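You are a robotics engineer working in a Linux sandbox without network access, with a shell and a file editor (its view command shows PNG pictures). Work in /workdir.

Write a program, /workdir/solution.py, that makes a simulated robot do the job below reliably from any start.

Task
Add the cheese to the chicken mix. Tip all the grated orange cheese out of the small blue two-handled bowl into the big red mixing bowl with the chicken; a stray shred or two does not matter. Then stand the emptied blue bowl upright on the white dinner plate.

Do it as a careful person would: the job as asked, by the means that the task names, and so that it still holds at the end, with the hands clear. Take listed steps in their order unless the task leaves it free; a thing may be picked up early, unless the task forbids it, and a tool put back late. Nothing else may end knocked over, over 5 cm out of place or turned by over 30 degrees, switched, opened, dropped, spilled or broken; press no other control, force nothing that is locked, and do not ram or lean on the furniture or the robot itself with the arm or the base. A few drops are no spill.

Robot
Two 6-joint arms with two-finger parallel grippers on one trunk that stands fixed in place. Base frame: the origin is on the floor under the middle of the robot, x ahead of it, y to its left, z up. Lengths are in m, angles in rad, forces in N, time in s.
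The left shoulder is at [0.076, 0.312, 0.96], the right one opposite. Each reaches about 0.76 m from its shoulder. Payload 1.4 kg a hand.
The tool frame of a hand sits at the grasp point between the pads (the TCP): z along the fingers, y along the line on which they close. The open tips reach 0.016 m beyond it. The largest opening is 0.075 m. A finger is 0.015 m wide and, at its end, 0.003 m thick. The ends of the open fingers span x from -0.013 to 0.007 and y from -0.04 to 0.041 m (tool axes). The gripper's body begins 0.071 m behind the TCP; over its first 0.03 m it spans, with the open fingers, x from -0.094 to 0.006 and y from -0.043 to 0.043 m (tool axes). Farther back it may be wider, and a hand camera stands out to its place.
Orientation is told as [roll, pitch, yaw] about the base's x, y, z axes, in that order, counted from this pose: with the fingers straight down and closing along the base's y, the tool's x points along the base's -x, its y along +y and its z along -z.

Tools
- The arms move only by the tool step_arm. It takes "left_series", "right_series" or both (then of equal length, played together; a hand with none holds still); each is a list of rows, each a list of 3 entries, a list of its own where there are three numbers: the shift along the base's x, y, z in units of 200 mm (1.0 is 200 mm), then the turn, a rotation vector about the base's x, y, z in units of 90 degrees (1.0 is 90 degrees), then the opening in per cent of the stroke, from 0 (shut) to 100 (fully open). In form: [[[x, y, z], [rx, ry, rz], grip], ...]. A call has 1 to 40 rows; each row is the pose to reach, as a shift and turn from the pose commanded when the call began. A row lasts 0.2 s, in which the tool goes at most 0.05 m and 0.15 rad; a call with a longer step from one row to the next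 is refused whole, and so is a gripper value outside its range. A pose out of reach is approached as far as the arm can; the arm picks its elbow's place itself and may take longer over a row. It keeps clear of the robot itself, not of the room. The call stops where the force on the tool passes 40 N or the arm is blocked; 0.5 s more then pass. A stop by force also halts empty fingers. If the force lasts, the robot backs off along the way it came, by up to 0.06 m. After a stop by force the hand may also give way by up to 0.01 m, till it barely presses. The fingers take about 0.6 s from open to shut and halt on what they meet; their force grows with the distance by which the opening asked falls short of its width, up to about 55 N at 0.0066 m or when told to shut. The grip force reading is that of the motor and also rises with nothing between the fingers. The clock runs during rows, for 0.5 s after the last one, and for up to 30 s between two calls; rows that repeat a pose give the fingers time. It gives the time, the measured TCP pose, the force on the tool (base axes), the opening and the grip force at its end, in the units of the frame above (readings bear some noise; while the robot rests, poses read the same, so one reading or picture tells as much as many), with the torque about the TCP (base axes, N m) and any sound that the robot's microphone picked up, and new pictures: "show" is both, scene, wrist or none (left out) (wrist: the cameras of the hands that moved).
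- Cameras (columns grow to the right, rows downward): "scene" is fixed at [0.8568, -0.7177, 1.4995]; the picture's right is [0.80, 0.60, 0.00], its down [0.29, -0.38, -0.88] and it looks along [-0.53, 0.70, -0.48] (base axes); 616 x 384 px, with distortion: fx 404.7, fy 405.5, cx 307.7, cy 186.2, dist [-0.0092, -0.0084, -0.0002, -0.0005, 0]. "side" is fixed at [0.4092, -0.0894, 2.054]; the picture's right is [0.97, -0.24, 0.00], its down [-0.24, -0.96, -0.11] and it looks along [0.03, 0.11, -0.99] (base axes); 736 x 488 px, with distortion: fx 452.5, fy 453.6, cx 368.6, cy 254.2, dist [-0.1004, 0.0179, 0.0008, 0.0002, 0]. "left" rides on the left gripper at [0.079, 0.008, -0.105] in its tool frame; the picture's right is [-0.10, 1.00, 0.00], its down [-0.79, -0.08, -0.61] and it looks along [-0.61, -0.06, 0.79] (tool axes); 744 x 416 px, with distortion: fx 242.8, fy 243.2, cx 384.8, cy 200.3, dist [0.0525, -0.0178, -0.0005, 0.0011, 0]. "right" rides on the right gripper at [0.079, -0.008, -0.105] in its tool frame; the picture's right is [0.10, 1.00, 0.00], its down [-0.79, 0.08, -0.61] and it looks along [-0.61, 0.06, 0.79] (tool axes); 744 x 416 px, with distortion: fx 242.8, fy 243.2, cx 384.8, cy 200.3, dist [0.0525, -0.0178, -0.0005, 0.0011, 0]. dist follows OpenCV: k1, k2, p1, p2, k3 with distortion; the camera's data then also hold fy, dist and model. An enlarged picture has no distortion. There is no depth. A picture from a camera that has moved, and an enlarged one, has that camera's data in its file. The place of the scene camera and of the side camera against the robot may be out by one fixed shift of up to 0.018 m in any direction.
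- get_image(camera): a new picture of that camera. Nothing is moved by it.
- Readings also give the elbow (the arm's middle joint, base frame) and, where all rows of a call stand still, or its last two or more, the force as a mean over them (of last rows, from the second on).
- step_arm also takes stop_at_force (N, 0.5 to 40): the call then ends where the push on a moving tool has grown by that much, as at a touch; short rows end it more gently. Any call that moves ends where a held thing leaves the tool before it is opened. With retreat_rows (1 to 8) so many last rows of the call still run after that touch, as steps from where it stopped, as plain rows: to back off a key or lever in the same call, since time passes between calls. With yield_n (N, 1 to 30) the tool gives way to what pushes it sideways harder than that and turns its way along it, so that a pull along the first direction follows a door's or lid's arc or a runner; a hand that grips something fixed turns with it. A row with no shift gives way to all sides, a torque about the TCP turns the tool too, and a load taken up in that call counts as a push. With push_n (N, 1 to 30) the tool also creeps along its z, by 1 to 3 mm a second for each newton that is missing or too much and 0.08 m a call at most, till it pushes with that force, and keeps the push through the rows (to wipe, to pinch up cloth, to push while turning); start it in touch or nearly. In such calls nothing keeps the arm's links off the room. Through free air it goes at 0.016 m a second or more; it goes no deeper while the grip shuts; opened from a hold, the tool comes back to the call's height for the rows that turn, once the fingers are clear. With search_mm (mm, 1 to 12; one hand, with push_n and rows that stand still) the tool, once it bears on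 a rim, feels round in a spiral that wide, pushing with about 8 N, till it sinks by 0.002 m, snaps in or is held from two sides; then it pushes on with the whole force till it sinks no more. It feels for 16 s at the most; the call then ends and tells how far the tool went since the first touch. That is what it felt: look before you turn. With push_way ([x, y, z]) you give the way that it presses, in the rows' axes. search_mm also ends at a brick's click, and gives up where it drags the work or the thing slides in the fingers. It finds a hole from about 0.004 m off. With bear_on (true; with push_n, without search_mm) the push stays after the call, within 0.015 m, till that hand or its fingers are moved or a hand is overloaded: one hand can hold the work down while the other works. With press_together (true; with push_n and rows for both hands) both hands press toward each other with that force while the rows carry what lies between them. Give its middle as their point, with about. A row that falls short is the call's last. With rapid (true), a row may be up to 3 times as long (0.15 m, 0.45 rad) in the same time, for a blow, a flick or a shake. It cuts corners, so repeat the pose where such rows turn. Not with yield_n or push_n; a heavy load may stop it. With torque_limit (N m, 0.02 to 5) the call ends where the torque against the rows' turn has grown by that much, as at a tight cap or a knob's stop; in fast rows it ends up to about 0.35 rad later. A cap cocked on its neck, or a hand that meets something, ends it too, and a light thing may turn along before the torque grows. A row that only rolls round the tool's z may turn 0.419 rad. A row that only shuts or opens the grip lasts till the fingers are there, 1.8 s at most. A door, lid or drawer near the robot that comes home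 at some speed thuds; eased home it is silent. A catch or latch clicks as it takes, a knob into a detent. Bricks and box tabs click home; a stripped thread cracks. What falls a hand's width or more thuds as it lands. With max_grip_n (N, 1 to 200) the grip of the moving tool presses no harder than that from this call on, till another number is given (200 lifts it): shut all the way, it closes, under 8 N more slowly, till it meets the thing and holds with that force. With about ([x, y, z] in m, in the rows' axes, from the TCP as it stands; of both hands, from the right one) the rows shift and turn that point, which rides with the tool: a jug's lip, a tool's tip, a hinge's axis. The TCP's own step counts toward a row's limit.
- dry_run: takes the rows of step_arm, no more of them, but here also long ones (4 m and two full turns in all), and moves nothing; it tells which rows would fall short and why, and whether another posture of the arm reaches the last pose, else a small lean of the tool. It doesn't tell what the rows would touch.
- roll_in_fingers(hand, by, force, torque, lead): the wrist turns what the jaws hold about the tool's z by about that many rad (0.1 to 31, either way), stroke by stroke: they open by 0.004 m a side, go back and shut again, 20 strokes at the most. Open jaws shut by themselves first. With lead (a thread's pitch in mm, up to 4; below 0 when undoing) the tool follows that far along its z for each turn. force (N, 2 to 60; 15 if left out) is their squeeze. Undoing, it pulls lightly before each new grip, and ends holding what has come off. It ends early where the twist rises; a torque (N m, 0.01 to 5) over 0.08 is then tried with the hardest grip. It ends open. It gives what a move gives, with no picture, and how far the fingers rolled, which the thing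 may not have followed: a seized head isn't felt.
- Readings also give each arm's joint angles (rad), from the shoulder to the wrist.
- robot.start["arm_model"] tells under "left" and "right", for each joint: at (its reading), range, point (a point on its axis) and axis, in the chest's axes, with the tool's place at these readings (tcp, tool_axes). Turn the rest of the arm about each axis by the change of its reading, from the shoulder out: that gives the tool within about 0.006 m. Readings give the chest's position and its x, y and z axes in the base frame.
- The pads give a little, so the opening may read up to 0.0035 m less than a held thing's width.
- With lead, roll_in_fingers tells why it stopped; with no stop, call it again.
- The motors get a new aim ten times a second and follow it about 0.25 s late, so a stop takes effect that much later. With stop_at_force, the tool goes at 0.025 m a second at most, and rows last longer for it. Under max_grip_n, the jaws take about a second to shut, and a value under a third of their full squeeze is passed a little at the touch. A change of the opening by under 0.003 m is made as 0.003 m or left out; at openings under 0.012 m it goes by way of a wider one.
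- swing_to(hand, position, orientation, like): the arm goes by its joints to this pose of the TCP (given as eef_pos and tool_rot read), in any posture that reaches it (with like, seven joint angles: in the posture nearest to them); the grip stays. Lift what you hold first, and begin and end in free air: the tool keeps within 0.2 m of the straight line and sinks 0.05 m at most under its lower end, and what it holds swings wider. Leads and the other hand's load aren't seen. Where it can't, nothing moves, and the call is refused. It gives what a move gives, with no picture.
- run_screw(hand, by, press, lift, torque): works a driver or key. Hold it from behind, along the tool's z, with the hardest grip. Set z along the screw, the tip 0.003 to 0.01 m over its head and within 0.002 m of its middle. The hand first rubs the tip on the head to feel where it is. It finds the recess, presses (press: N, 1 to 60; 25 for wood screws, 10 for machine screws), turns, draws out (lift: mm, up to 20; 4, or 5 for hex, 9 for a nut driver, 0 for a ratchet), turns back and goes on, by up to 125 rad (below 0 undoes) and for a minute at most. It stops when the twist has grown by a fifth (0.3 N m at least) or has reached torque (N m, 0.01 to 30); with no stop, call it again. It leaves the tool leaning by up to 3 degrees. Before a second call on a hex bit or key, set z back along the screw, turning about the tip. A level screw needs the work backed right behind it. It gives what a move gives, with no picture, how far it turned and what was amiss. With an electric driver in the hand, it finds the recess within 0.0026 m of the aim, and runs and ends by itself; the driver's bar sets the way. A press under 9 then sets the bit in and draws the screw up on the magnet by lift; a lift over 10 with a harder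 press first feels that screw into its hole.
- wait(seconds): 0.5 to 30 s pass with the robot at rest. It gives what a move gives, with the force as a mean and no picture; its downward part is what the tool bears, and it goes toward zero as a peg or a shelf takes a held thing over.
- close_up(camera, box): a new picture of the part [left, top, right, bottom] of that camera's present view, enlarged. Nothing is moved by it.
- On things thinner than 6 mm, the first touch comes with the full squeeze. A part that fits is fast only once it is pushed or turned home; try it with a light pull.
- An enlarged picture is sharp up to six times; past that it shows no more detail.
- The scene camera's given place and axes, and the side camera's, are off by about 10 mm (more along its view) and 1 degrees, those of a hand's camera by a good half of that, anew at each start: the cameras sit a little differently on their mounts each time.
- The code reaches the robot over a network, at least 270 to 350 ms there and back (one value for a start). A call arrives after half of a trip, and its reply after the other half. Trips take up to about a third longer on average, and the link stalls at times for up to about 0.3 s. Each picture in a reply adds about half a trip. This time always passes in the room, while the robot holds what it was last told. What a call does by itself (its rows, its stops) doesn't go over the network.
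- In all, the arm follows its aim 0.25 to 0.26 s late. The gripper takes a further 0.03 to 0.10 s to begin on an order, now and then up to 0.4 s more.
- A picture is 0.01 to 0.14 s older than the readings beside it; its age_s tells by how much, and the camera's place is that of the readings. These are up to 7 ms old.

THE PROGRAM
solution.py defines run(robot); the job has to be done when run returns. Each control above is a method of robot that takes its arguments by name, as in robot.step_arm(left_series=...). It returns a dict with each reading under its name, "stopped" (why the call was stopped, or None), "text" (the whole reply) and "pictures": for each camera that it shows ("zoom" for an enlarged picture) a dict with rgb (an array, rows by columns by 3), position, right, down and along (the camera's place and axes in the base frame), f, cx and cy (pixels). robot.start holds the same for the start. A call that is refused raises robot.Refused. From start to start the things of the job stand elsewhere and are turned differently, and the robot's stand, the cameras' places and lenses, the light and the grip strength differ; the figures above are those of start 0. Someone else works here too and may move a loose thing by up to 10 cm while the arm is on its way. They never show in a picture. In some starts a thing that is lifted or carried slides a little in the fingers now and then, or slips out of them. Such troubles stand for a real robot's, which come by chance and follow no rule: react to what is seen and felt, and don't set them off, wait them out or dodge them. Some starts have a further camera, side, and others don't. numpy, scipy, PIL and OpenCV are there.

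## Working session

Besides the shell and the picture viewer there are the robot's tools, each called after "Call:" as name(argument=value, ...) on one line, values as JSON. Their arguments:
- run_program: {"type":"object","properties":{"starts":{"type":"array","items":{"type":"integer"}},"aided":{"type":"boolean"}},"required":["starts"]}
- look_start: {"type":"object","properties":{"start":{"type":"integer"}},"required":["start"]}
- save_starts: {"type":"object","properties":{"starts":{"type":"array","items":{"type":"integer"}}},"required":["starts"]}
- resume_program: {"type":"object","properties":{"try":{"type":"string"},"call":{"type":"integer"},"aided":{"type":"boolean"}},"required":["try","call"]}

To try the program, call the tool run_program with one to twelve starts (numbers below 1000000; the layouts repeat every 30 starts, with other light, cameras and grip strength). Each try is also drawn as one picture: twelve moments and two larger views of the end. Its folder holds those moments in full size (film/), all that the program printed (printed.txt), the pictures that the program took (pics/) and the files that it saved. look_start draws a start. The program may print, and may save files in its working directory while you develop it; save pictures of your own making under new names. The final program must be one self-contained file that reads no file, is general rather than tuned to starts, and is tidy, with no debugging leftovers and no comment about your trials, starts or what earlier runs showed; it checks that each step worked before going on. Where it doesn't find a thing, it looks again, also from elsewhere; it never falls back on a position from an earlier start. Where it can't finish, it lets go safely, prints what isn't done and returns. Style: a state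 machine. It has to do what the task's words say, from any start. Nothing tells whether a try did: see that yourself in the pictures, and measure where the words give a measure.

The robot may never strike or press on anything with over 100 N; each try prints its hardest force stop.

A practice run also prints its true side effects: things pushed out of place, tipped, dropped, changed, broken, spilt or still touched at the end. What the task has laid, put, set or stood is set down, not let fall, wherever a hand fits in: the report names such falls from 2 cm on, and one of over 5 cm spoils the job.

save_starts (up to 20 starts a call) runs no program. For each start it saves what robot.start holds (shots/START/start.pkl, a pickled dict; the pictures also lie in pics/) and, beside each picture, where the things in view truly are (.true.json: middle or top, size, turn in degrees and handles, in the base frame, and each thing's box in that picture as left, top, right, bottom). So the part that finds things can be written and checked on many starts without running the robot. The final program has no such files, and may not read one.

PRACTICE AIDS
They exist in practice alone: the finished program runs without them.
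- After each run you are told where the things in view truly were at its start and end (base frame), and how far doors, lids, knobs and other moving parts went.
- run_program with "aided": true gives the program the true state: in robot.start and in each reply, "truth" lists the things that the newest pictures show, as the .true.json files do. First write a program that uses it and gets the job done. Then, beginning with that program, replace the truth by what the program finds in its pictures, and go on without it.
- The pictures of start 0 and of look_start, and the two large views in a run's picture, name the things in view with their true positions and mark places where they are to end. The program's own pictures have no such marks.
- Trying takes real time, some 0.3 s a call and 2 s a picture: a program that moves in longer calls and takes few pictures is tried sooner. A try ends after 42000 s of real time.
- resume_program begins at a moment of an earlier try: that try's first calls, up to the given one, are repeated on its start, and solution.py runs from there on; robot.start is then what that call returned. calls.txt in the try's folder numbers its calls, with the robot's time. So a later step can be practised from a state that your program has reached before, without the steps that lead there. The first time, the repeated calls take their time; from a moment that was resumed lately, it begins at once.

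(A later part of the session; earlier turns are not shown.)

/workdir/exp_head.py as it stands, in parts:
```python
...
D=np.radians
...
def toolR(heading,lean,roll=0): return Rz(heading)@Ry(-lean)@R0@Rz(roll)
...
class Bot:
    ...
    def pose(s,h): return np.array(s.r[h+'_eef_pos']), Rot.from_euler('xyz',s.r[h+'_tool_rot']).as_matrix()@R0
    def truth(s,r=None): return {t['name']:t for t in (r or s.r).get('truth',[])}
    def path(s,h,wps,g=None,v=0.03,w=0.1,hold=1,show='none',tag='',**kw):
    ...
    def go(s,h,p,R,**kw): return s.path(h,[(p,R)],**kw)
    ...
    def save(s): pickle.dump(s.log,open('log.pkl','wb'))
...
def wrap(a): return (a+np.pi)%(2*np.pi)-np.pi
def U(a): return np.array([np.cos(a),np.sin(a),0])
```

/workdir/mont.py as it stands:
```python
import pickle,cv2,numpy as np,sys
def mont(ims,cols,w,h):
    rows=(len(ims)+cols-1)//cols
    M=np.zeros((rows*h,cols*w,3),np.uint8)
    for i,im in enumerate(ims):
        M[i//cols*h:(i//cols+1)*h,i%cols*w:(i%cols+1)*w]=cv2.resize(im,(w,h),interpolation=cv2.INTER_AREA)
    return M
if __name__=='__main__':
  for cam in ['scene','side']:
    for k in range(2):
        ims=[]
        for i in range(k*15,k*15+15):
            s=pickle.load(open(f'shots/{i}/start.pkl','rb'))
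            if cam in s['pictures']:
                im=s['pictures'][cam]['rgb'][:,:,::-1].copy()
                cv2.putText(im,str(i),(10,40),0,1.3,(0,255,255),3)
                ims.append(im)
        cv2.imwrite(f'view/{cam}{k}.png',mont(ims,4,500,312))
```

Call:
run_program(starts=[0], aided=true)

```text
start 0: the program ran to its end; ended at 67 s after 28 calls; force stops 0; side effects: cheese bowl tipped; picture: runs/006_start0/film.png
truly, at the start (base frame, m): cheese bowl middle [0.476, -0.298, 0.946], turned -141.0 degrees; mixing bowl middle [0.57, 0.02, 0.966], turned -90.0 degrees; dinner plate middle [0.52, 0.32, 0.922], turned -90.0 degrees; spoon rest middle [0.687, -0.285, 0.917], turned -89.0 degrees; wooden spoon middle [0.687, -0.295, 0.922], turned -89.0 degrees; right pan cupboard door middle [0.409, -0.453, 0.511], turned to 0.0 degrees (shut 0.0, open 108.0)
truly, at the end (base frame, m): cheese bowl middle [0.596, -0.035, 0.993], turned -137.0 degrees; mixing bowl middle [0.565, 0.02, 0.966], turned -84.0 degrees; dinner plate middle [0.52, 0.32, 0.922], turned -90.0 degrees; spoon rest middle [0.687, -0.285, 0.917], turned -89.0 degrees; wooden spoon middle [0.687, -0.295, 0.922], turned -89.0 degrees
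truly, parts that move: right pan cupboard door turns from 0 (shut) to 108 (open) degrees: 0 at the start, 0 to 0 on the way, 0 at the end
lift bowl [0.474, -0.295, 0.957] -142.0 1 in tool [ 0.0692 -0.0233 -0.008 ]
lift2 right t 29.7 err mm [ 2.4 -0.1 -3.9] deg [-0.4 -0.2  0.8] F [-4.8, 3.7, -9.2] T [-0.37, -0.38, 0.01] open 0.008 55.1 q [-0.466, 0.295, 0.0, 1.833, -0.552, 0.41, 1.56] None []
    lift2 bowl [0.466, -0.293, 1.104] -139.0 6 in tool [ 0.0782 -0.0286 -0.0133]
over right t 34.4 err mm [-6.3 -1.6 36.1] deg [ 0.5 -2.2 -0.4] F [0.7, 0.2, -0.1] T [-0.01, -0.02, 0.02] open 0.0 31.8 q [0.194, 0.538, 0.0, 1.45, -0.457, 1.161, 1.574] stopped in row 16 (right hand): the held thing left the tool; the commanded pose is now the measured one []
    over bowl [0.597, -0.035, 0.997] -140.0 55 in tool [ 0.0612 -0.1527 -0.0173]
pour60 right t 40.5 err mm [ 3.5  0.  -3.7] deg [0.3 0.3 0.2] F [5.3, 0.4, 0.7] T [0.09, -0.03, 0.04] open 0.0 31.7 q [0.328, 0.464, 0.0, 1.381, -0.271, 1.286, 0.529] None []
    60 bowl [0.597, -0.035, 0.995] -139.0 54 in tool [ 0.1411 -0.0649 -0.02  ]
pour80 right t 43.9 err mm [ 0.5  0.4 -8.1] deg [-0.4  0.7  0.2] F [1.3, 0.4, -2.8] T [0.05, -0.02, 0.01] open 0.0 32.1 q [0.443, 0.407, 0.0, 1.37, -0.192, 1.4, 0.175] None []
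    80 bowl [0.597, -0.035, 0.995] -139.0 54 in tool [ 0.1628 -0.0537 -0.0158]
pour100 right t 47.4 err mm [-0.1  1.3  2. ] deg [0.2 0.2 0.1] F [2.3, 1.5, -0.4] T [0.03, 0.02, 0.05] open 0.0 32.0 q [0.576, 0.382, 0.0, 1.356, -0.166, 1.534, -0.171] None []
    100 bowl [0.596, -0.035, 0.994] -138.0 53 in tool [ 0.1946 -0.0349 -0.0189]
pour120 right t 50.7 err mm [-1.7 -2.2  7.9] deg [ 0.  -0.7  0.6] F [1.8, 0.9, 1.1] T [-0.01, 0.07, 0.05] open 0.0 31.9 q [0.696, 0.368, 0.0, 1.422, -0.23, 1.648, -0.531] None []
    120 bowl [0.596, -0.035, 0.994] -138.0 53 in tool [ 0.211  -0.0002 -0.0186]
pour140 right t 54.1 err mm [-1.8 -1.  11.3] deg [ 1.1 -0.5  0.1] F [-1.5, -1.4, 1.7] T [0.04, 0.07, 0.04] open 0.0 31.5 q [0.805, 0.403, 0.0, 1.497, -0.347, 1.763, -0.866] None []
    140 bowl [0.596, -0.035, 0.994] -138.0 53 in tool [ 0.2146  0.0291 -0.0192]
pour160 right t 57.5 err mm [-0.2  0.  -0.4] deg [-0.2 -0.  -0.3] F [0.1, -0.1, 1.5] T [-0.06, 0.08, 0.02] open 0.0 32.0 q [0.878, 0.482, 0.0, 1.602, -0.511, 1.843, -1.225] None []
    160 bowl [0.596, -0.035, 0.993] -137.0 52 in tool [ 0.1995  0.0529 -0.017 ]
back right t 65.6 err mm [-1.2  3.6  0.5] deg [-0.5 -1.5  0.2] F [0.6, 0.5, 1.7] T [-0.06, 0.06, 0.01] open 0.0 31.6 q [0.201, 0.592, 0.0, 1.487, -0.525, 1.157, 1.557] None []
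    back bowl [0.596, -0.035, 0.993] -137.0 52 in tool [ 0.061  -0.1209 -0.0211]
```

```bash
cd /workdir; cat runs/006_start0/printed.txt | head -20; ls runs/006_start0/pics/*.png | xargs -n1 basename | tr '\n' ' '; cat > vw.py <<'E'
import sys,cv2,glob,os
from mont import mont
run=glob.glob('runs/'+sys.argv[1]+'*')[0]; cols=int(sys.argv[2]); w=int(sys.argv[3])
ims=[]
for a in sys.argv[4:]:
    for f in sorted(glob.glob(f'{run}/pics/{a}*.png')):
        im=cv2.imread(f); cv2.putText(im,os.path.basename(f)[:-4],(5,22),0,0.7,(0,255,255),2); ims.append(im)
cv2.imwrite('view/a.png',mont(ims,cols,w,int(w*0.58)))
E
```

```text
survey right t 3.7 err mm [-0.5 -0.2 -1.2] deg [-0.   0.1  0.2] F [-2.1, -0.4, -4.0] T [-0.01, -0.06, 0.05] open 0.0752 0.1 q [-0.175, -0.284, 0.0, 1.342, 1.431, 1.463, -0.141] None []
survey left t 7.2 err mm [ 0.3  1.5 -2.1] deg [-0.1  0.  -0.2] F [-1.3, 1.8, -3.9] T [0.05, -0.1, -0.05] open 0.0752 0.0 q [-0.183, -0.286, 0.0, 1.351, 1.422, 1.454, -0.148] None []
heading 38.99999999999999
top right t 11.9 err mm [ 0.  -1.4  1.7] deg [-0.2  0.3  0.2] F [0.7, -1.3, 1.4] T [0.0, 0.07, -0.02] open 0.0752 0.2 q [-0.375, -0.414, 0.0, 2.183, 0.363, 1.248, 1.37] None []
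pre right t 15.9 err mm [0.9 1.9 3.7] deg [-0.1 -0.3 -0.1] F [0.2, 0.0, 1.4] T [0.0, 0.02, -0.02] open 0.0408 0.0 q [-0.637, 0.524, 0.0, 2.131, -0.831, 0.265, 1.321] None []
pre2 right t 17.3 err mm [ 0.6  1.  -0.9] deg [ 0.3  0.  -0.2] F [0.6, 0.9, 1.5] T [-0.01, -0.01, -0.03] open 0.0408 0.0 q [-0.639, 0.539, 0.0, 2.131, -0.843, 0.262, 1.328] None []
near right t 19.3 err mm [-4.4 -2.5 -2.8] deg [0.4 0.2 0.2] F [-0.9, 0.2, -0.2] T [0.01, 0.0, 0.03] open 0.0408 0.0 q [-0.485, 0.609, 0.0, 2.047, -0.913, 0.405, 1.419] None []
at right t 21.2 err mm [ 3.6 -0.6 -5.1] deg [0.2 0.5 0.2] F [2.7, -1.8, -1.4] T [0.02, 0.03, 0.01] open 0.0408 0.1 q [-0.464, 0.607, 0.0, 2.051, -0.904, 0.428, 1.414] None []
    at bowl [0.476, -0.298, 0.946] -141.0 0 in tool [ 0.0687 -0.0172 -0.009 ]
shut right t 24.2 err mm [0.6 0.5 6. ] deg [-0.2 -0.5  0.2] F [1.6, -1.0, 0.4] T [0.27, -0.18, 0.01] open 0.008 54.5 q [-0.464, 0.597, 0.0, 2.047, -0.904, 0.426, 1.417] None []
    shut bowl [0.476, -0.298, 0.947] -141.0 1 in tool [ 0.0689 -0.0216 -0.0092]
lift right t 26.3 err mm [  0.    0.3 -27.4] deg [-1.1  1.8 -0.8] F [4.1, -1.6, -8.1] T [-0.33, -0.28, 0.05] open 0.008 55.6 q [-0.466, 0.574, 0.0, 2.086, -1.002, 0.44, 1.496] None []
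    lift bowl [0.474, -0.295, 0.957] -142.0 1 in tool [ 0.0692 -0.0233 -0.008 ]
lift2 right t 29.7 err mm [ 2.4 -0.1 -3.9] deg [-0.4 -0.2  0.8] F [-4.8, 3.7, -9.2] T [-0.37, -0.38, 0.01] open 0.008 55.1 q [-0.466, 0.295, 0.0, 1.833, -0.552, 0.41, 1.56] None []
    lift2 bowl [0.466, -0.293, 1.104] -139.0 6 in tool [ 0.0782 -0.0286 -0.0133]
over right t 34.4 err mm [-6.3 -1.6 36.1] deg [ 0.5 -2.2 -0.4] F [0.7, 0.2, -0.1] T [-0.01, -0.02, 0.02] open 0.0 31.8 q [0.194, 0.538, 0.0, 1.45, -0.457, 1.161, 1.574] stopped in row 16 (right hand): the held thing left the tool; the commanded pose is now the measured one []
    over bowl [0.597, -0.035, 0.997] -140.0 55 in tool [ 0.0612 -0.1527 -0.0173]
pour60 right t 40.5 err mm [ 3.5  0.  -3.7] deg [0.3 0.3 0.2] F [5.3, 0.4, 0.7] T [0.09, -0.03, 0.04] open 0.0 31.7 q [0.328, 0.464, 0.0, 1.381, -0.271, 1.286, 0.529] None []
    60 bowl [0.597, -0.035, 0.995] -139.0 54 in tool [ 0.1411 -0.0649 -0.02  ]
pour80 right t 43.9 err mm [ 0.5  0.4 -8.1] deg [-0.4  0.7  0.2] F [1.3, 0.4, -2.8] T [0.05, -0.02, 0.01] open 0.0 32.1 q [0.443, 0.407, 0.0, 1.37, -0.192, 1.4, 0.175] None []
000_left.png 000_right.png 000_scene.png 000_side.png 001_right.png 001_scene.png 002_left.png 002_scene.png 003_right.png 004_right.png 007_right.png 008_zoom.png 009_right.png 009_scene.png 010_zoom.png 011_right.png 011_scene.png 012_right.png 012_scene.png 013_zoom.png 014_right.png 014_scene.png 015_right.png 015_scene.png 016_right.png 016_scene.png 017_zoom.png 018_right.png 018_scene.png 019_zoom.png 020_right.png 020_scene.png 021_zoom.png 022_right.png 022_scene.png 023_zoom.png 024_right.png 024_scene.png 025_zoom.png 026_right.png 026_scene.png 027_zoom.png 028_right.png 028_scene.png 029_zoom.png 
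```

```bash
cd /workdir; python3 vw.py 006 3 660 001_right 002_left 003 004 007 008 009_r 010 011_r 012_r 013 014_r 014_s 015_s 017
```

```text
(no output)
```

View /workdir/view/a.png

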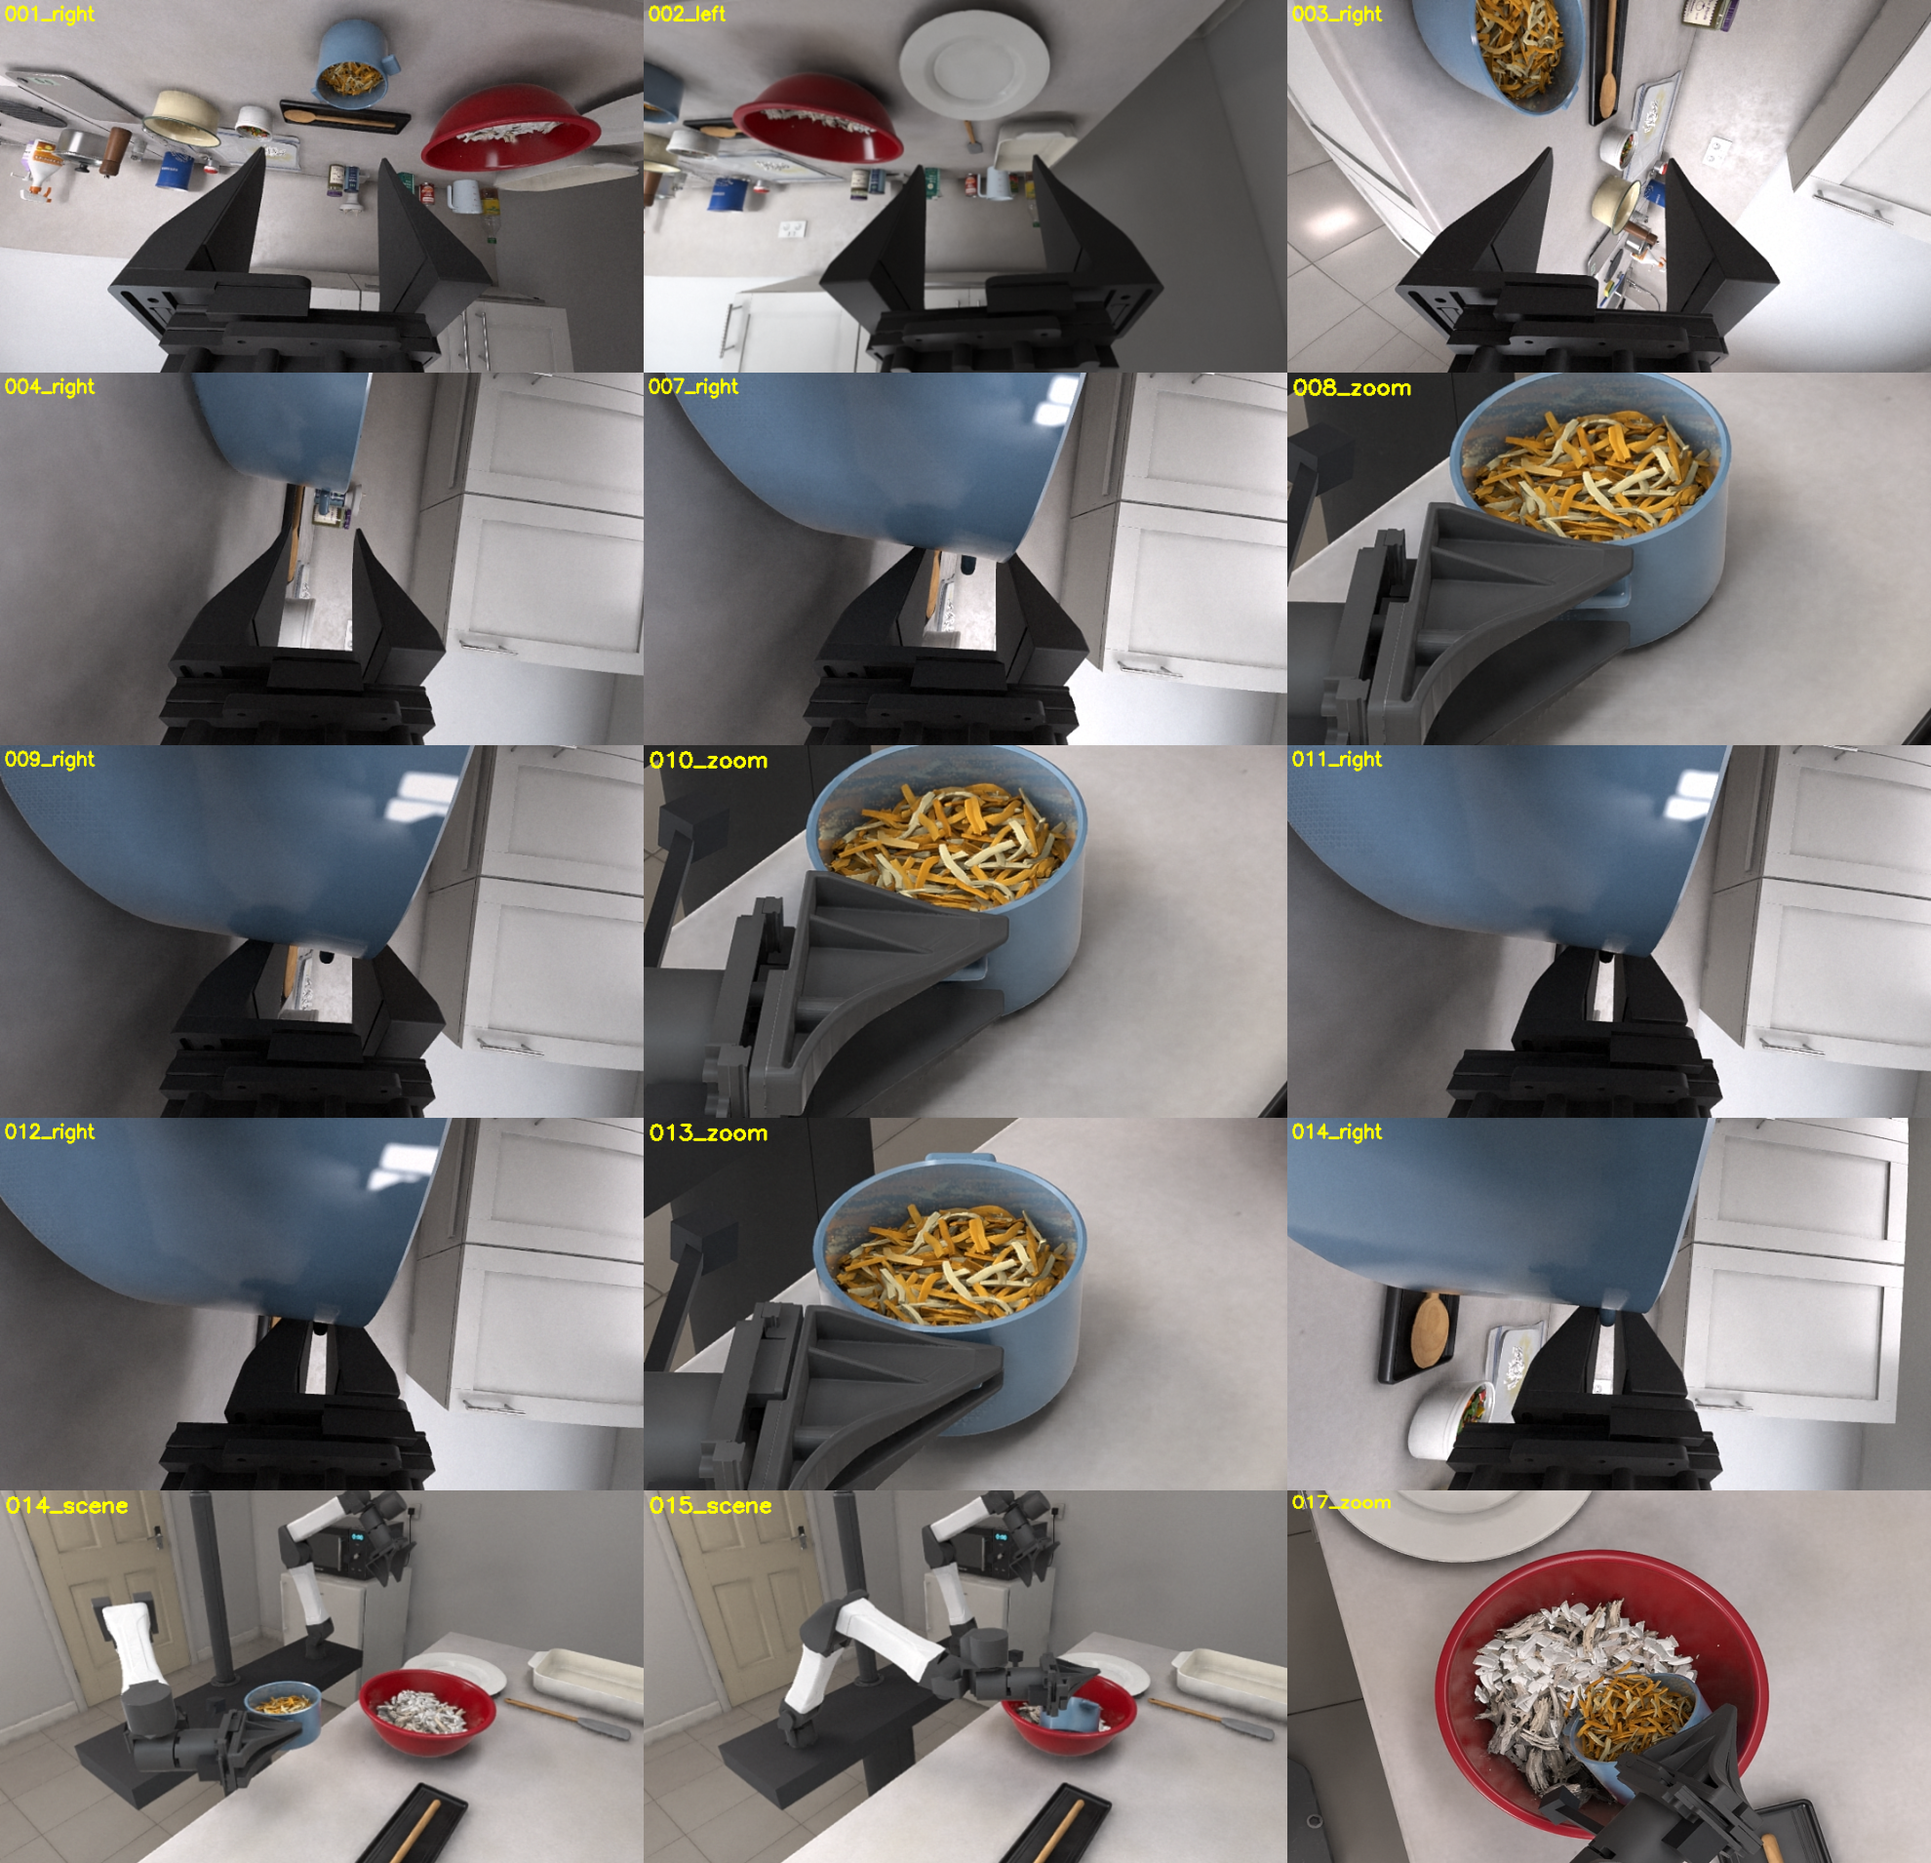

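```bash
cd /workdir; cat exp_head.py - > solution.py <<'E'
def run(robot):
    B=Bot(robot); T=B.truth(); h='right'
    def show(tag):
        t=B.truth().get('cheese bowl'); p,R=B.pose(h)
        if t: print('   ',tag,'bowl',t['centre'],t['yaw'],t['tilt'],'in tool',R.T@(np.array(t['centre'])-p))
    for hand,s in [('right',-1)]:
        p,R=B.pose(hand)
        B.path(hand,[([0.24,p[1],max(p[2],1.0)-0.01],toolR(0,D(10))),([0.26,0.33*s,1.06],toolR(0,D(38))),([0.30,0.33*s,1.17],toolR(0,D(38)))],show='both',tag='survey')
    T=B.truth(); c=np.array(T['cheese bowl']['centre']); c[2]=0.967
    hd=wrap(2*(D(T['cheese bowl']['yaw'])))/2; print('heading',np.degrees(hd))
    red=np.array(T['mixing bowl']['centre'])
    B.go(h,c+[-0.10,-0.07,0.15],toolR(0,D(60),D(90)),show='wrist',tag='top')
    c=np.array(B.truth()['cheese bowl']['centre']); c[2]=0.967
    G=c+0.064*U(hd-np.pi/2)+0.008*U(hd); RG=toolR(hd,D(86),D(90))
    pre=G-0.07*U(hd)+0.01*U(hd-np.pi/2)
    B.path(h,[(pre+[0,0,0.12],RG),(pre,RG)],g=55,show='wrist',tag='pre'); show('pre')
    B.go(h,G+0.008*U(hd-np.pi/2),RG,v=0.015,tag='near')
    B.go(h,G,RG,v=0.005,show='wrist',tag='at'); show('at')
    B.go(h,*B.pose(h),g=0,hold=4,show='wrist',tag='shut'); show('shut')
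    RG=toolR(hd,D(90),D(90))
    B.go(h,G+[0,0,0.04],RG,v=0.01,show='wrist',tag='lift'); show('lift')
    for k in range(3):
        print(robot.wait(seconds=4)['right_mean force']); B.go(h,*B.pose(h),show='wrist',tag='hold'); show('hold')
    for k in range(3):
        B.go(h,G+[0,0,0.05+0.04*k],RG,v=0.01,show='wrist',tag='lift'); show('lift')
    for k in range(2):
        print(robot.wait(seconds=4)['right_mean force']); B.go(h,*B.pose(h),show='wrist',tag='hold'); show('hold')
    B.save()
E
```

```text
(no output)
```

Call:
run_program(starts=[0,4,5,15], aided=true)

```text
start 0: the program ran to its end; ended at 58 s after 20 calls; force stops 0; side effects: cheese bowl is still touched; picture: runs/007_start0/film.png
truly, at the start (base frame, m): cheese bowl middle [0.476, -0.298, 0.946], turned -141.0 degrees; mixing bowl middle [0.57, 0.02, 0.966], turned -90.0 degrees; dinner plate middle [0.52, 0.32, 0.922], turned -90.0 degrees; spoon rest middle [0.687, -0.285, 0.917], turned -89.0 degrees; wooden spoon middle [0.687, -0.295, 0.922], turned -89.0 degrees; right pan cupboard door middle [0.409, -0.453, 0.511], turned to 0.0 degrees (shut 0.0, open 108.0)
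truly, at the end (base frame, m): cheese bowl middle [0.476, -0.296, 1.077], turned -141.0 degrees; mixing bowl middle [0.57, 0.02, 0.966], turned -90.0 degrees; dinner plate middle [0.52, 0.32, 0.922], turned -90.0 degrees; wooden spoon middle [0.687, -0.295, 0.922], turned -89.0 degrees; spoon rest middle [0.687, -0.285, 0.917], turned -89.0 degrees; ramekin middle [0.73, -0.525, 0.939], turned -90.0 degrees; chip bowl middle [0.73, -0.7, 0.953], turned -90.0 degrees
truly, parts that move: right pan cupboard door turns from 0 (shut) to 108 (open) degrees: 0 at the start, 0 to 0 on the way, 0 at the end
0.947] -141.0 1 in tool [ 0.0673 -0.0213 -0.0088]
lift right t 20.5 err mm [ -0.6   0.3 -30.5] deg [-1.1  2.4 -0.6] F [2.6, -1.3, -5.7] T [-0.24, -0.18, -0.04] open 0.008 55.5 q [-0.464, 0.572, 0.0, 2.096, -0.993, 0.438, 1.487] None []
    lift bowl [0.473, -0.295, 0.955] -142.0 1 in tool [ 0.0673 -0.0227 -0.0078]
[2.89, -1.63, -7.46]
hold right t 26.6 err mm [0.  0.8 0.3] deg [-0.1 -0.1 -0. ] F [2.4, -1.0, -7.4] T [-0.24, -0.24, 0.01] open 0.008 54.3 q [-0.464, 0.571, 0.0, 2.096, -0.993, 0.438, 1.487] None []
    hold bowl [0.473, -0.295, 0.955] -142.0 1 in tool [ 0.0667 -0.0229 -0.0083]
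[2.77, -1.58, -7.48]
hold right t 32.8 err mm [-0.1  0.1  0.2] deg [-0.   0.   0.1] F [2.4, -1.7, -8.1] T [-0.26, -0.21, 0.01] open 0.008 54.8 q [-0.463, 0.571, 0.0, 2.098, -0.993, 0.438, 1.487] None []
    hold bowl [0.473, -0.295, 0.955] -142.0 2 in tool [ 0.0665 -0.0231 -0.0083]
[2.39, -1.42, -7.29]
hold right t 39.0 err mm [-0.2  0.1  0.2] deg [0. 0. 0.] F [2.0, -1.3, -7.0] T [-0.26, -0.22, 0.04] open 0.008 54.4 q [-0.463, 0.571, 0.0, 2.098, -0.993, 0.438, 1.487] None []
    hold bowl [0.473, -0.294, 0.956] -142.0 2 in tool [ 0.0671 -0.0222 -0.0076]
lift right t 41.0 err mm [ 0.2  1.  -3.9] deg [0.4 0.6 0.2] F [-0.3, 0.5, -8.0] T [-0.32, -0.28, -0.03] open 0.008 55.0 q [-0.464, 0.513, 0.0, 2.07, -1.004, 0.422, 1.574] None []
    lift bowl [0.473, -0.294, 0.992] -141.0 1 in tool [ 0.0681 -0.022  -0.0082]
lift right t 43.1 err mm [1.1 0.  0.1] deg [ 0.1 -0.3  0.6] F [0.2, -0.2, -7.6] T [-0.29, -0.32, 0.01] open 0.008 55.2 q [-0.466, 0.417, 0.0, 2.011, -0.866, 0.415, 1.578] None []
    lift bowl [0.474, -0.295, 1.035] -140.0 2 in tool [ 0.0684 -0.0219 -0.0079]
lift right t 45.1 err mm [ 2.8 -0.5  1.7] deg [ 0.  -0.2  0. ] F [1.6, -0.3, -7.0] T [-0.3, -0.28, 0.04] open 0.008 55.1 q [-0.464, 0.335, 0.0, 1.936, -0.709, 0.424, 1.578] None []
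    lift bowl [0.476, -0.296, 1.076] -141.0 2 in tool [ 0.0678 -0.0225 -0.0087]
[1.84, -0.76, -7.41]
hold right t 51.2 err mm [-0.1 -0.1  0.4] deg [-0.1 -0.1  0. ] F [2.1, 0.0, -6.6] T [-0.25, -0.26, -0.01] open 0.008 54.6 q [-0.464, 0.333, 0.0, 1.934, -0.709, 0.424, 1.578] None []
    hold bowl [0.476, -0.296, 1.077] -141.0 2 in tool [ 0.0678 -0.0218 -0.0085]
[1.8, -0.82, -7.32]
hold right t 57.4 err mm [-0.2 -0.2  0.6] deg [ 0.1 -0.1  0. ] F [2.3, -1.1, -7.1] T [-0.24, -0.27, 0.02] open 0.008 54.9 q [-0.464, 0.333, 0.0, 1.934, -0.707, 0.424, 1.576] None []
    hold bowl [0.476, -0.296, 1.077] -141.0 2 in tool [ 0.0678 -0.0224 -0.0083]

start 4: the program ran to its end; ended at 58 s after 20 calls; force stops 0; side effects: cheese bowl is still touched; picture: runs/007_start4/film.png
truly, at the start (base frame, m): cheese bowl middle [0.523, -0.341, 0.946], turned -168.0 degrees; mixing bowl middle [0.67, 0.02, 0.966], turned -90.0 degrees; dinner plate middle [0.588, 0.344, 0.922], turned -9.0 degrees; top worktop unit drawer middle [0.708, 0.42, 0.78], slid to 0.0 (shut 0.0, open 0.475)
truly, at the end (base frame, m): cheese bowl middle [0.523, -0.338, 1.076], turned -169.0 degrees; mixing bowl middle [0.67, 0.02, 0.966], turned -90.0 degrees; dinner plate middle [0.588, 0.344, 0.922], turned -9.0 degrees; wooden spoon middle [0.787, -0.295, 0.922], turned -89.0 degrees; spoon rest middle [0.787, -0.285, 0.917], turned -89.0 degrees; ramekin middle [0.83, -0.525, 0.939], turned -90.0 degrees; top worktop unit drawer middle [0.708, 0.42, 0.78], slid to 0.0 (shut 0.0, open 0.475); chip bowl middle [0.83, -0.7, 0.953], turned -90.0 degrees
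truly, parts that move: top worktop unit drawer slides from 0 (shut) to 475 (open) mm: 0 at the start, 0 to 0 on the way, 0 at the end
9] -169.0 4 in tool [ 0.0665 -0.0201 -0.009 ]
lift right t 19.5 err mm [ -0.2  -0.9 -35.4] deg [ 0.3  5.5 -0.3] F [3.7, -1.2, -8.3] T [-0.44, -0.25, 0.04] open 0.008 50.0 q [-0.497, 0.496, 0.0, 2.213, -1.018, 0.873, 1.517] None []
    lift bowl [0.521, -0.339, 0.953] -169.0 9 in tool [ 0.0666 -0.0211 -0.0077]
[3.34, -2.03, -7.5]
hold right t 25.7 err mm [-0.2  0.2  0. ] deg [0. 0. 0.] F [3.4, -1.9, -7.1] T [-0.45, -0.28, 0.0] open 0.0077 50.5 q [-0.497, 0.496, 0.0, 2.215, -1.018, 0.873, 1.517] None []
    hold bowl [0.52, -0.339, 0.953] -169.0 9 in tool [ 0.0666 -0.0211 -0.0085]
[3.17, -1.83, -7.63]
hold right t 31.9 err mm [-0.1  0.1  0. ] deg [-0.1  0.   0. ] F [2.9, -1.1, -7.8] T [-0.46, -0.31, 0.01] open 0.0077 49.6 q [-0.497, 0.494, 0.0, 2.215, -1.018, 0.873, 1.517] None []
    hold bowl [0.52, -0.339, 0.953] -169.0 9 in tool [ 0.0665 -0.0211 -0.0084]
[2.91, -1.73, -7.44]
hold right t 38.1 err mm [-0.2  0.2  0. ] deg [0. 0. 0.] F [2.5, -1.6, -7.3] T [-0.45, -0.28, -0.01] open 0.0077 49.7 q [-0.497, 0.494, 0.0, 2.217, -1.018, 0.873, 1.517] None []
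    hold bowl [0.52, -0.338, 0.953] -169.0 9 in tool [ 0.0672 -0.0211 -0.008 ]
lift right t 40.3 err mm [ -1.6   0.8 -15. ] deg [ 1.2  2.7 -0.2] F [-1.4, 0.6, -8.1] T [-0.47, -0.13, -0.05] open 0.0077 49.9 q [-0.497, 0.438, 0.0, 2.211, -1.025, 0.867, 1.566] None []
    lift bowl [0.52, -0.337, 0.983] -169.0 8 in tool [ 0.0667 -0.0214 -0.008 ]
lift right t 42.7 err mm [ 3.9 -0.8 -1.1] deg [-0.1 -0.5  0.5] F [-0.5, -0.1, -9.5] T [-0.53, -0.22, -0.09] open 0.0077 50.2 q [-0.496, 0.339, 0.0, 2.131, -0.909, 0.857, 1.573] None []
    lift bowl [0.525, -0.34, 1.033] -169.0 5 in tool [ 0.0663 -0.0226 -0.0091]
lift right t 44.9 err mm [1.3 0.5 0.5] deg [ 0.1 -0.   0.3] F [-0.1, -0.4, -8.3] T [-0.41, -0.26, -0.06] open 0.0077 50.1 q [-0.496, 0.237, 0.0, 2.068, -0.738, 0.86, 1.574] None []
    lift bowl [0.523, -0.338, 1.075] -169.0 5 in tool [ 0.0667 -0.0226 -0.0084]
[0.06, 0.01, -8.73]
hold right t 51.1 err mm [ 0.2 -0.3  0.5] deg [-0.   0.1  0. ] F [0.0, 0.5, -8.2] T [-0.42, -0.21, -0.05] open 0.0077 49.6 q [-0.496, 0.236, 0.0, 2.066, -0.733, 0.86, 1.574] None []
    hold bowl [0.523, -0.338, 1.076] -169.0 5 in tool [ 0.067  -0.0221 -0.0085]
[0.23, -0.2, -8.35]
hold right t 57.3 err mm [0.  0.  0.7] deg [ 0.  -0.1 -0. ] F [-0.1, 0.9, -8.1] T [-0.45, -0.24, -0.05] open 0.0077 49.8 q [-0.496, 0.236, 0.0, 2.065, -0.733, 0.86, 1.574] None []
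    hold bowl [0.523, -0.338, 1.076] -169.0 5 in tool [ 0.067  -0.0228 -0.0085]

start 5: the program ran to its end; ended at 57 s after 20 calls; force stops 0; side effects: none; picture: runs/007_start5/film.png
truly, at the start (base frame, m): cheese bowl middle [0.543, -0.324, 0.946], turned -170.0 degrees; mixing bowl middle [0.57, -0.03, 0.966], turned -90.0 degrees; dinner plate middle [0.491, 0.279, 0.922], turned -169.0 degrees; spoon rest middle [0.687, -0.335, 0.917], turned -89.0 degrees; wooden spoon middle [0.687, -0.345, 0.922], turned -89.0 degrees; right pan cupboard door middle [0.409, -0.503, 0.511], turned to 0.0 degrees (shut 0.0, open 108.0); left pan cupboard door middle [0.409, -0.077, 0.511], turned to 0.0 degrees (shut 0.0, open 108.0)
truly, at the end (base frame, m): cheese bowl middle [0.551, -0.321, 0.946], turned -158.0 degrees; mixing bowl middle [0.57, -0.03, 0.966], turned -90.0 degrees; dinner plate middle [0.491, 0.279, 0.922], turned -169.0 degrees; wooden spoon middle [0.687, -0.345, 0.922], turned -89.0 degrees; spoon rest middle [0.687, -0.335, 0.917], turned -89.0 degrees; ramekin middle [0.73, -0.575, 0.939], turned -90.0 degrees
truly, parts that move: right pan cupboard door turns from 0 (shut) to 108 (open) degrees: 0 at the start, 0 to 0 on the way, 0 at the end; left pan cupboard door turns from 0 (shut) to 108 (open) degrees: 0 at the start, 0 to 0 on the way, 0 at the end
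[]
    shut bowl [0.551, -0.321, 0.946] -158.0 0 in tool [ 0.066  -0.0208 -0.0014]
lift right t 20.1 err mm [ -0.3   3.3 -10.4] deg [0.4 1.4 0.6] F [2.0, 0.1, -2.6] T [-0.04, -0.03, -0.03] open 0.0 34.9 q [-0.424, 0.482, 0.0, 2.194, -1.077, 0.962, 1.566] None []
    lift bowl [0.551, -0.321, 0.946] -158.0 0 in tool [ 0.0617 -0.0513  0.0019]
[1.74, -0.62, -2.16]
hold right t 26.3 err mm [-0.1 -0.1  0.7] deg [0. 0. 0.] F [2.2, -0.2, -1.7] T [-0.08, 0.02, -0.03] open 0.0 34.4 q [-0.424, 0.48, 0.0, 2.194, -1.077, 0.962, 1.566] None []
    hold bowl [0.551, -0.321, 0.946] -158.0 0 in tool [ 0.0617 -0.0519  0.002 ]
[1.58, -0.65, -2.2]
hold right t 32.4 err mm [-0.1  0.   0.3] deg [ 0.  -0.1 -0. ] F [2.3, -1.1, -1.6] T [-0.03, 0.02, -0.01] open 0.0 35.2 q [-0.424, 0.48, 0.0, 2.194, -1.077, 0.962, 1.566] None []
    hold bowl [0.551, -0.321, 0.946] -158.0 0 in tool [ 0.0617 -0.0523  0.002 ]
[1.48, -0.56, -2.04]
hold right t 38.8 err mm [ 0.  -0.2  0.5] deg [0. 0. 0.] F [1.5, -0.8, -2.7] T [-0.03, -0.02, 0.01] open 0.0 34.6 q [-0.424, 0.478, 0.0, 2.194, -1.077, 0.962, 1.566] None []
    hold bowl [0.551, -0.321, 0.946] -158.0 0 in tool [ 0.0619 -0.0528  0.0021]
lift right t 40.4 err mm [-1.3  2.9 -2.6] deg [-0.2  0.1  0.3] F [-0.6, 0.6, -2.8] T [-0.03, -0.04, 0.04] open 0.0 34.8 q [-0.424, 0.438, 0.0, 2.19, -1.056, 0.967, 1.566] None []
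    lift bowl [0.551, -0.321, 0.946] -158.0 0 in tool [ 0.0627 -0.0681  0.0016]
lift right t 42.6 err mm [2.1 0.1 0.3] deg [-0.1 -0.2  0. ] F [0.0, 0.8, -2.5] T [-0.05, -0.04, 0.0] open 0.0 34.8 q [-0.426, 0.339, 0.0, 2.124, -0.895, 0.97, 1.573] None []
    lift bowl [0.551, -0.321, 0.946] -158.0 0 in tool [ 0.066  -0.1112 -0.002 ]
lift right t 44.7 err mm [-1.  -0.5 -0.4] deg [-0.1 -0.2 -0.2] F [-0.7, 1.2, -3.3] T [-0.06, -0.1, 0.0] open 0.0 34.7 q [-0.429, 0.243, 0.0, 2.066, -0.744, 0.97, 1.573] None []
    lift bowl [0.551, -0.321, 0.946] -158.0 0 in tool [ 0.0662 -0.1505  0.0007]
[-0.16, 0.41, -2.28]
hold right t 51.0 err mm [ 0.1 -0.2  0.6] deg [ 0.  -0.1  0. ] F [0.2, 1.3, -3.1] T [-0.07, -0.09, -0.02] open 0.0 34.6 q [-0.429, 0.243, 0.0, 2.065, -0.742, 0.97, 1.573] None []
    hold bowl [0.551, -0.321, 0.946] -158.0 0 in tool [ 0.0664 -0.1511  0.0004]
[0.08, 0.35, -2.07]
hold right t 57.1 err mm [-0.1  0.   0.8] deg [-0.1 -0.   0. ] F [0.6, 0.2, -2.5] T [-0.07, -0.04, -0.02] open 0.0 34.6 q [-0.429, 0.243, 0.0, 2.065, -0.742, 0.97, 1.573] None []
    hold bowl [0.551, -0.321, 0.946] -158.0 0 in tool [ 0.0667 -0.1517  0.0005]

start 15: the program ran to its end; ended at 59 s after 20 calls; force stops 0; side effects: cheese bowl is still touched; picture: runs/007_start15/film.png
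truly, at the start (base frame, m): cheese bowl middle [0.605, -0.352, 0.946], turned 7.0 degrees; mixing bowl middle [0.62, -0.03, 0.966], turned -90.0 degrees; dinner plate middle [0.57, 0.27, 0.922], turned -90.0 degrees; top worktop unit drawer middle [0.658, 0.37, 0.78], slid to 0.0 (shut 0.0, open 0.475); spoon rest middle [0.737, -0.335, 0.917], turned -89.0 degrees; second worktop unit drawer middle [0.658, 0.37, 0.636], slid to 0.0 (shut 0.0, open 0.475); wooden spoon middle [0.737, -0.345, 0.922], turned -89.0 degrees
truly, at the end (base frame, m): cheese bowl middle [0.607, -0.35, 1.082], turned 7.0 degrees; mixing bowl middle [0.62, -0.03, 0.966], turned -90.0 degrees; dinner plate middle [0.57, 0.27, 0.922], turned -90.0 degrees; wooden spoon middle [0.737, -0.345, 0.922], turned -89.0 degrees; spoon rest middle [0.737, -0.335, 0.917], turned -89.0 degrees; ramekin middle [0.78, -0.575, 0.939], turned -90.0 degrees; top worktop unit drawer middle [0.658, 0.37, 0.78], slid to 0.0 (shut 0.0, open 0.475); chip bowl middle [0.78, -0.75, 0.953], turned -90.0 degrees; second worktop unit drawer middle [0.658, 0.37, 0.636], slid to 0.0 (shut 0.0, open 0.475)
truly, parts that move: top worktop unit drawer slides from 0 (shut) to 475 (open) mm: 0 at the start, 0 to 0 on the way, 0 at the end; second worktop unit drawer slides from 0 (shut) to 475 (open) mm: 0 at the start, 0 to 0 on the way, 0 at the end
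  shut bowl [0.605, -0.352, 0.948] 7.0 2 in tool [ 0.0644 -0.0147 -0.0079]
lift right t 20.1 err mm [ -0.   -0.3 -44.2] deg [ 0.7  6.3 -0.3] F [1.6, -1.3, -7.2] T [-0.26, -0.1, 0.01] open 0.0168 56.7 q [-0.417, 0.679, 0.0, 1.909, -0.892, 1.038, 1.532] None []
    lift bowl [0.604, -0.352, 0.948] 7.0 3 in tool [ 0.0639 -0.0174 -0.0076]
[2.82, -1.44, -7.32]
hold right t 26.4 err mm [-0.1  0.1  0.4] deg [-0.1  0.   0.1] F [1.9, -0.8, -8.2] T [-0.24, -0.15, 0.03] open 0.0168 56.8 q [-0.417, 0.677, 0.0, 1.909, -0.892, 1.038, 1.532] None []
    hold bowl [0.604, -0.352, 0.949] 7.0 3 in tool [ 0.0638 -0.0166 -0.0074]
[2.74, -1.36, -7.3]
hold right t 32.7 err mm [-0.2  0.4 -0.1] deg [-0.  -0.1 -0. ] F [2.4, -2.2, -6.8] T [-0.26, -0.14, 0.02] open 0.0168 57.1 q [-0.417, 0.677, 0.0, 1.909, -0.892, 1.038, 1.531] None []
    hold bowl [0.604, -0.351, 0.949] 7.0 3 in tool [ 0.0644 -0.0164 -0.0072]
[2.52, -1.27, -7.01]
hold right t 39.0 err mm [-0.1  0.1  0.2] deg [0. 0. 0.] F [2.1, -0.2, -6.6] T [-0.26, -0.15, 0.01] open 0.0168 56.8 q [-0.417, 0.675, 0.0, 1.909, -0.89, 1.038, 1.529] None []
    hold bowl [0.603, -0.351, 0.949] 7.0 3 in tool [ 0.0644 -0.0167 -0.0081]
lift right t 41.5 err mm [  1.2  -0.6 -17.5] deg [-0.2  2.8 -0.3] F [0.8, -0.5, -9.2] T [-0.39, -0.02, 0.0] open 0.0168 57.2 q [-0.417, 0.621, 0.0, 1.894, -0.888, 1.038, 1.545] None []
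    lift bowl [0.606, -0.352, 0.983] 7.0 3 in tool [ 0.0645 -0.017  -0.0076]
lift right t 43.9 err mm [ 4.4 -0.1  0.1] deg [-0.4 -0.3  0.5] F [-0.4, -0.2, -8.7] T [-0.43, -0.04, 0.03] open 0.0168 56.2 q [-0.417, 0.534, 0.0, 1.822, -0.792, 1.023, 1.567] None []
    lift bowl [0.609, -0.351, 1.041] 8.0 6 in tool [ 0.0653 -0.0156 -0.0077]
lift right t 46.1 err mm [ 2.5  0.5 -1.5] deg [0.2 0.  0.2] F [-0.4, -0.4, -8.8] T [-0.43, -0.07, 0.04] open 0.0168 56.4 q [-0.417, 0.457, 0.0, 1.768, -0.656, 1.028, 1.574] None []
    lift bowl [0.607, -0.35, 1.08] 7.0 5 in tool [ 0.0655 -0.0158 -0.008 ]
[0.5, -0.34, -8.11]
hold right t 52.5 err mm [-0.3  0.2  1.1] deg [-0.1 -0.2 -0. ] F [1.5, -0.5, -7.0] T [-0.44, -0.06, 0.06] open 0.0168 57.0 q [-0.415, 0.456, 0.0, 1.768, -0.656, 1.028, 1.574] None []
    hold bowl [0.607, -0.35, 1.081] 7.0 5 in tool [ 0.0653 -0.0157 -0.0078]
[0.67, -0.27, -7.96]
hold right t 58.8 err mm [0.2 0.1 0.9] deg [0. 0. 0.] F [0.7, -0.4, -7.4] T [-0.46, -0.05, 0.1] open 0.0168 57.0 q [-0.415, 0.456, 0.0, 1.766, -0.654, 1.028, 1.574] None []
    hold bowl [0.607, -0.35, 1.082] 7.0 5 in tool [ 0.0652 -0.0156 -0.008 ]
```

```bash
cd /workdir; head -16 runs/006_start0/calls.txt; cat exp_head.py - > solution.py <<'E'
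def run(robot):
    B=Bot(robot); T=B.truth(); h='right'; B.grip[h]=0
    def show(tag):
        t=B.truth().get('cheese bowl'); p,R=B.pose(h)
        if t: print('   ',tag,'bowl',t['centre'],t['yaw'],t['tilt'],'in tool',R.T@(np.array(t['centre'])-p))
    hd=D(39); c=np.array([0.476,-0.298,0.967])
    G=c+0.066*U(hd-np.pi/2)+0.008*U(hd);RG=toolR(hd,D(90),D(90))
    show('start')
    B.go(h,G+[0,0,0.17],RG,v=0.02,show='wrist',tag='lift2'); show('lift2')
    for k in range(2):
        B.go(h,G+[0,0,0.04],RG,v=0.02,show='wrist',tag='down'); show('down')
        B.go(h,G+[0,0,0.17],RG,v=0.02,show='wrist',tag='lift2'); show('lift2')
    for k in range(2):
        B.go(h,G+[0.05,0.15,0.2],RG,v=0.02,show='wrist',tag='side'); show('side')
        B.go(h,G+[0,0,0.17],RG,v=0.02,show='wrist',tag='lift2'); show('lift2')
E
```

```text
1 3.7 s step_arm
2 7.2 s step_arm
3 11.9 s step_arm
4 15.9 s step_arm
5 17.3 s step_arm
6 19.3 s step_arm
7 19.7 s close_up
8 21.2 s step_arm
9 21.9 s close_up
10 24.2 s step_arm
11 26.3 s step_arm
12 26.9 s close_up
13 29.7 s step_arm
14 34.4 s step_arm
15 40.5 s step_arm
16 41.1 s close_up
```

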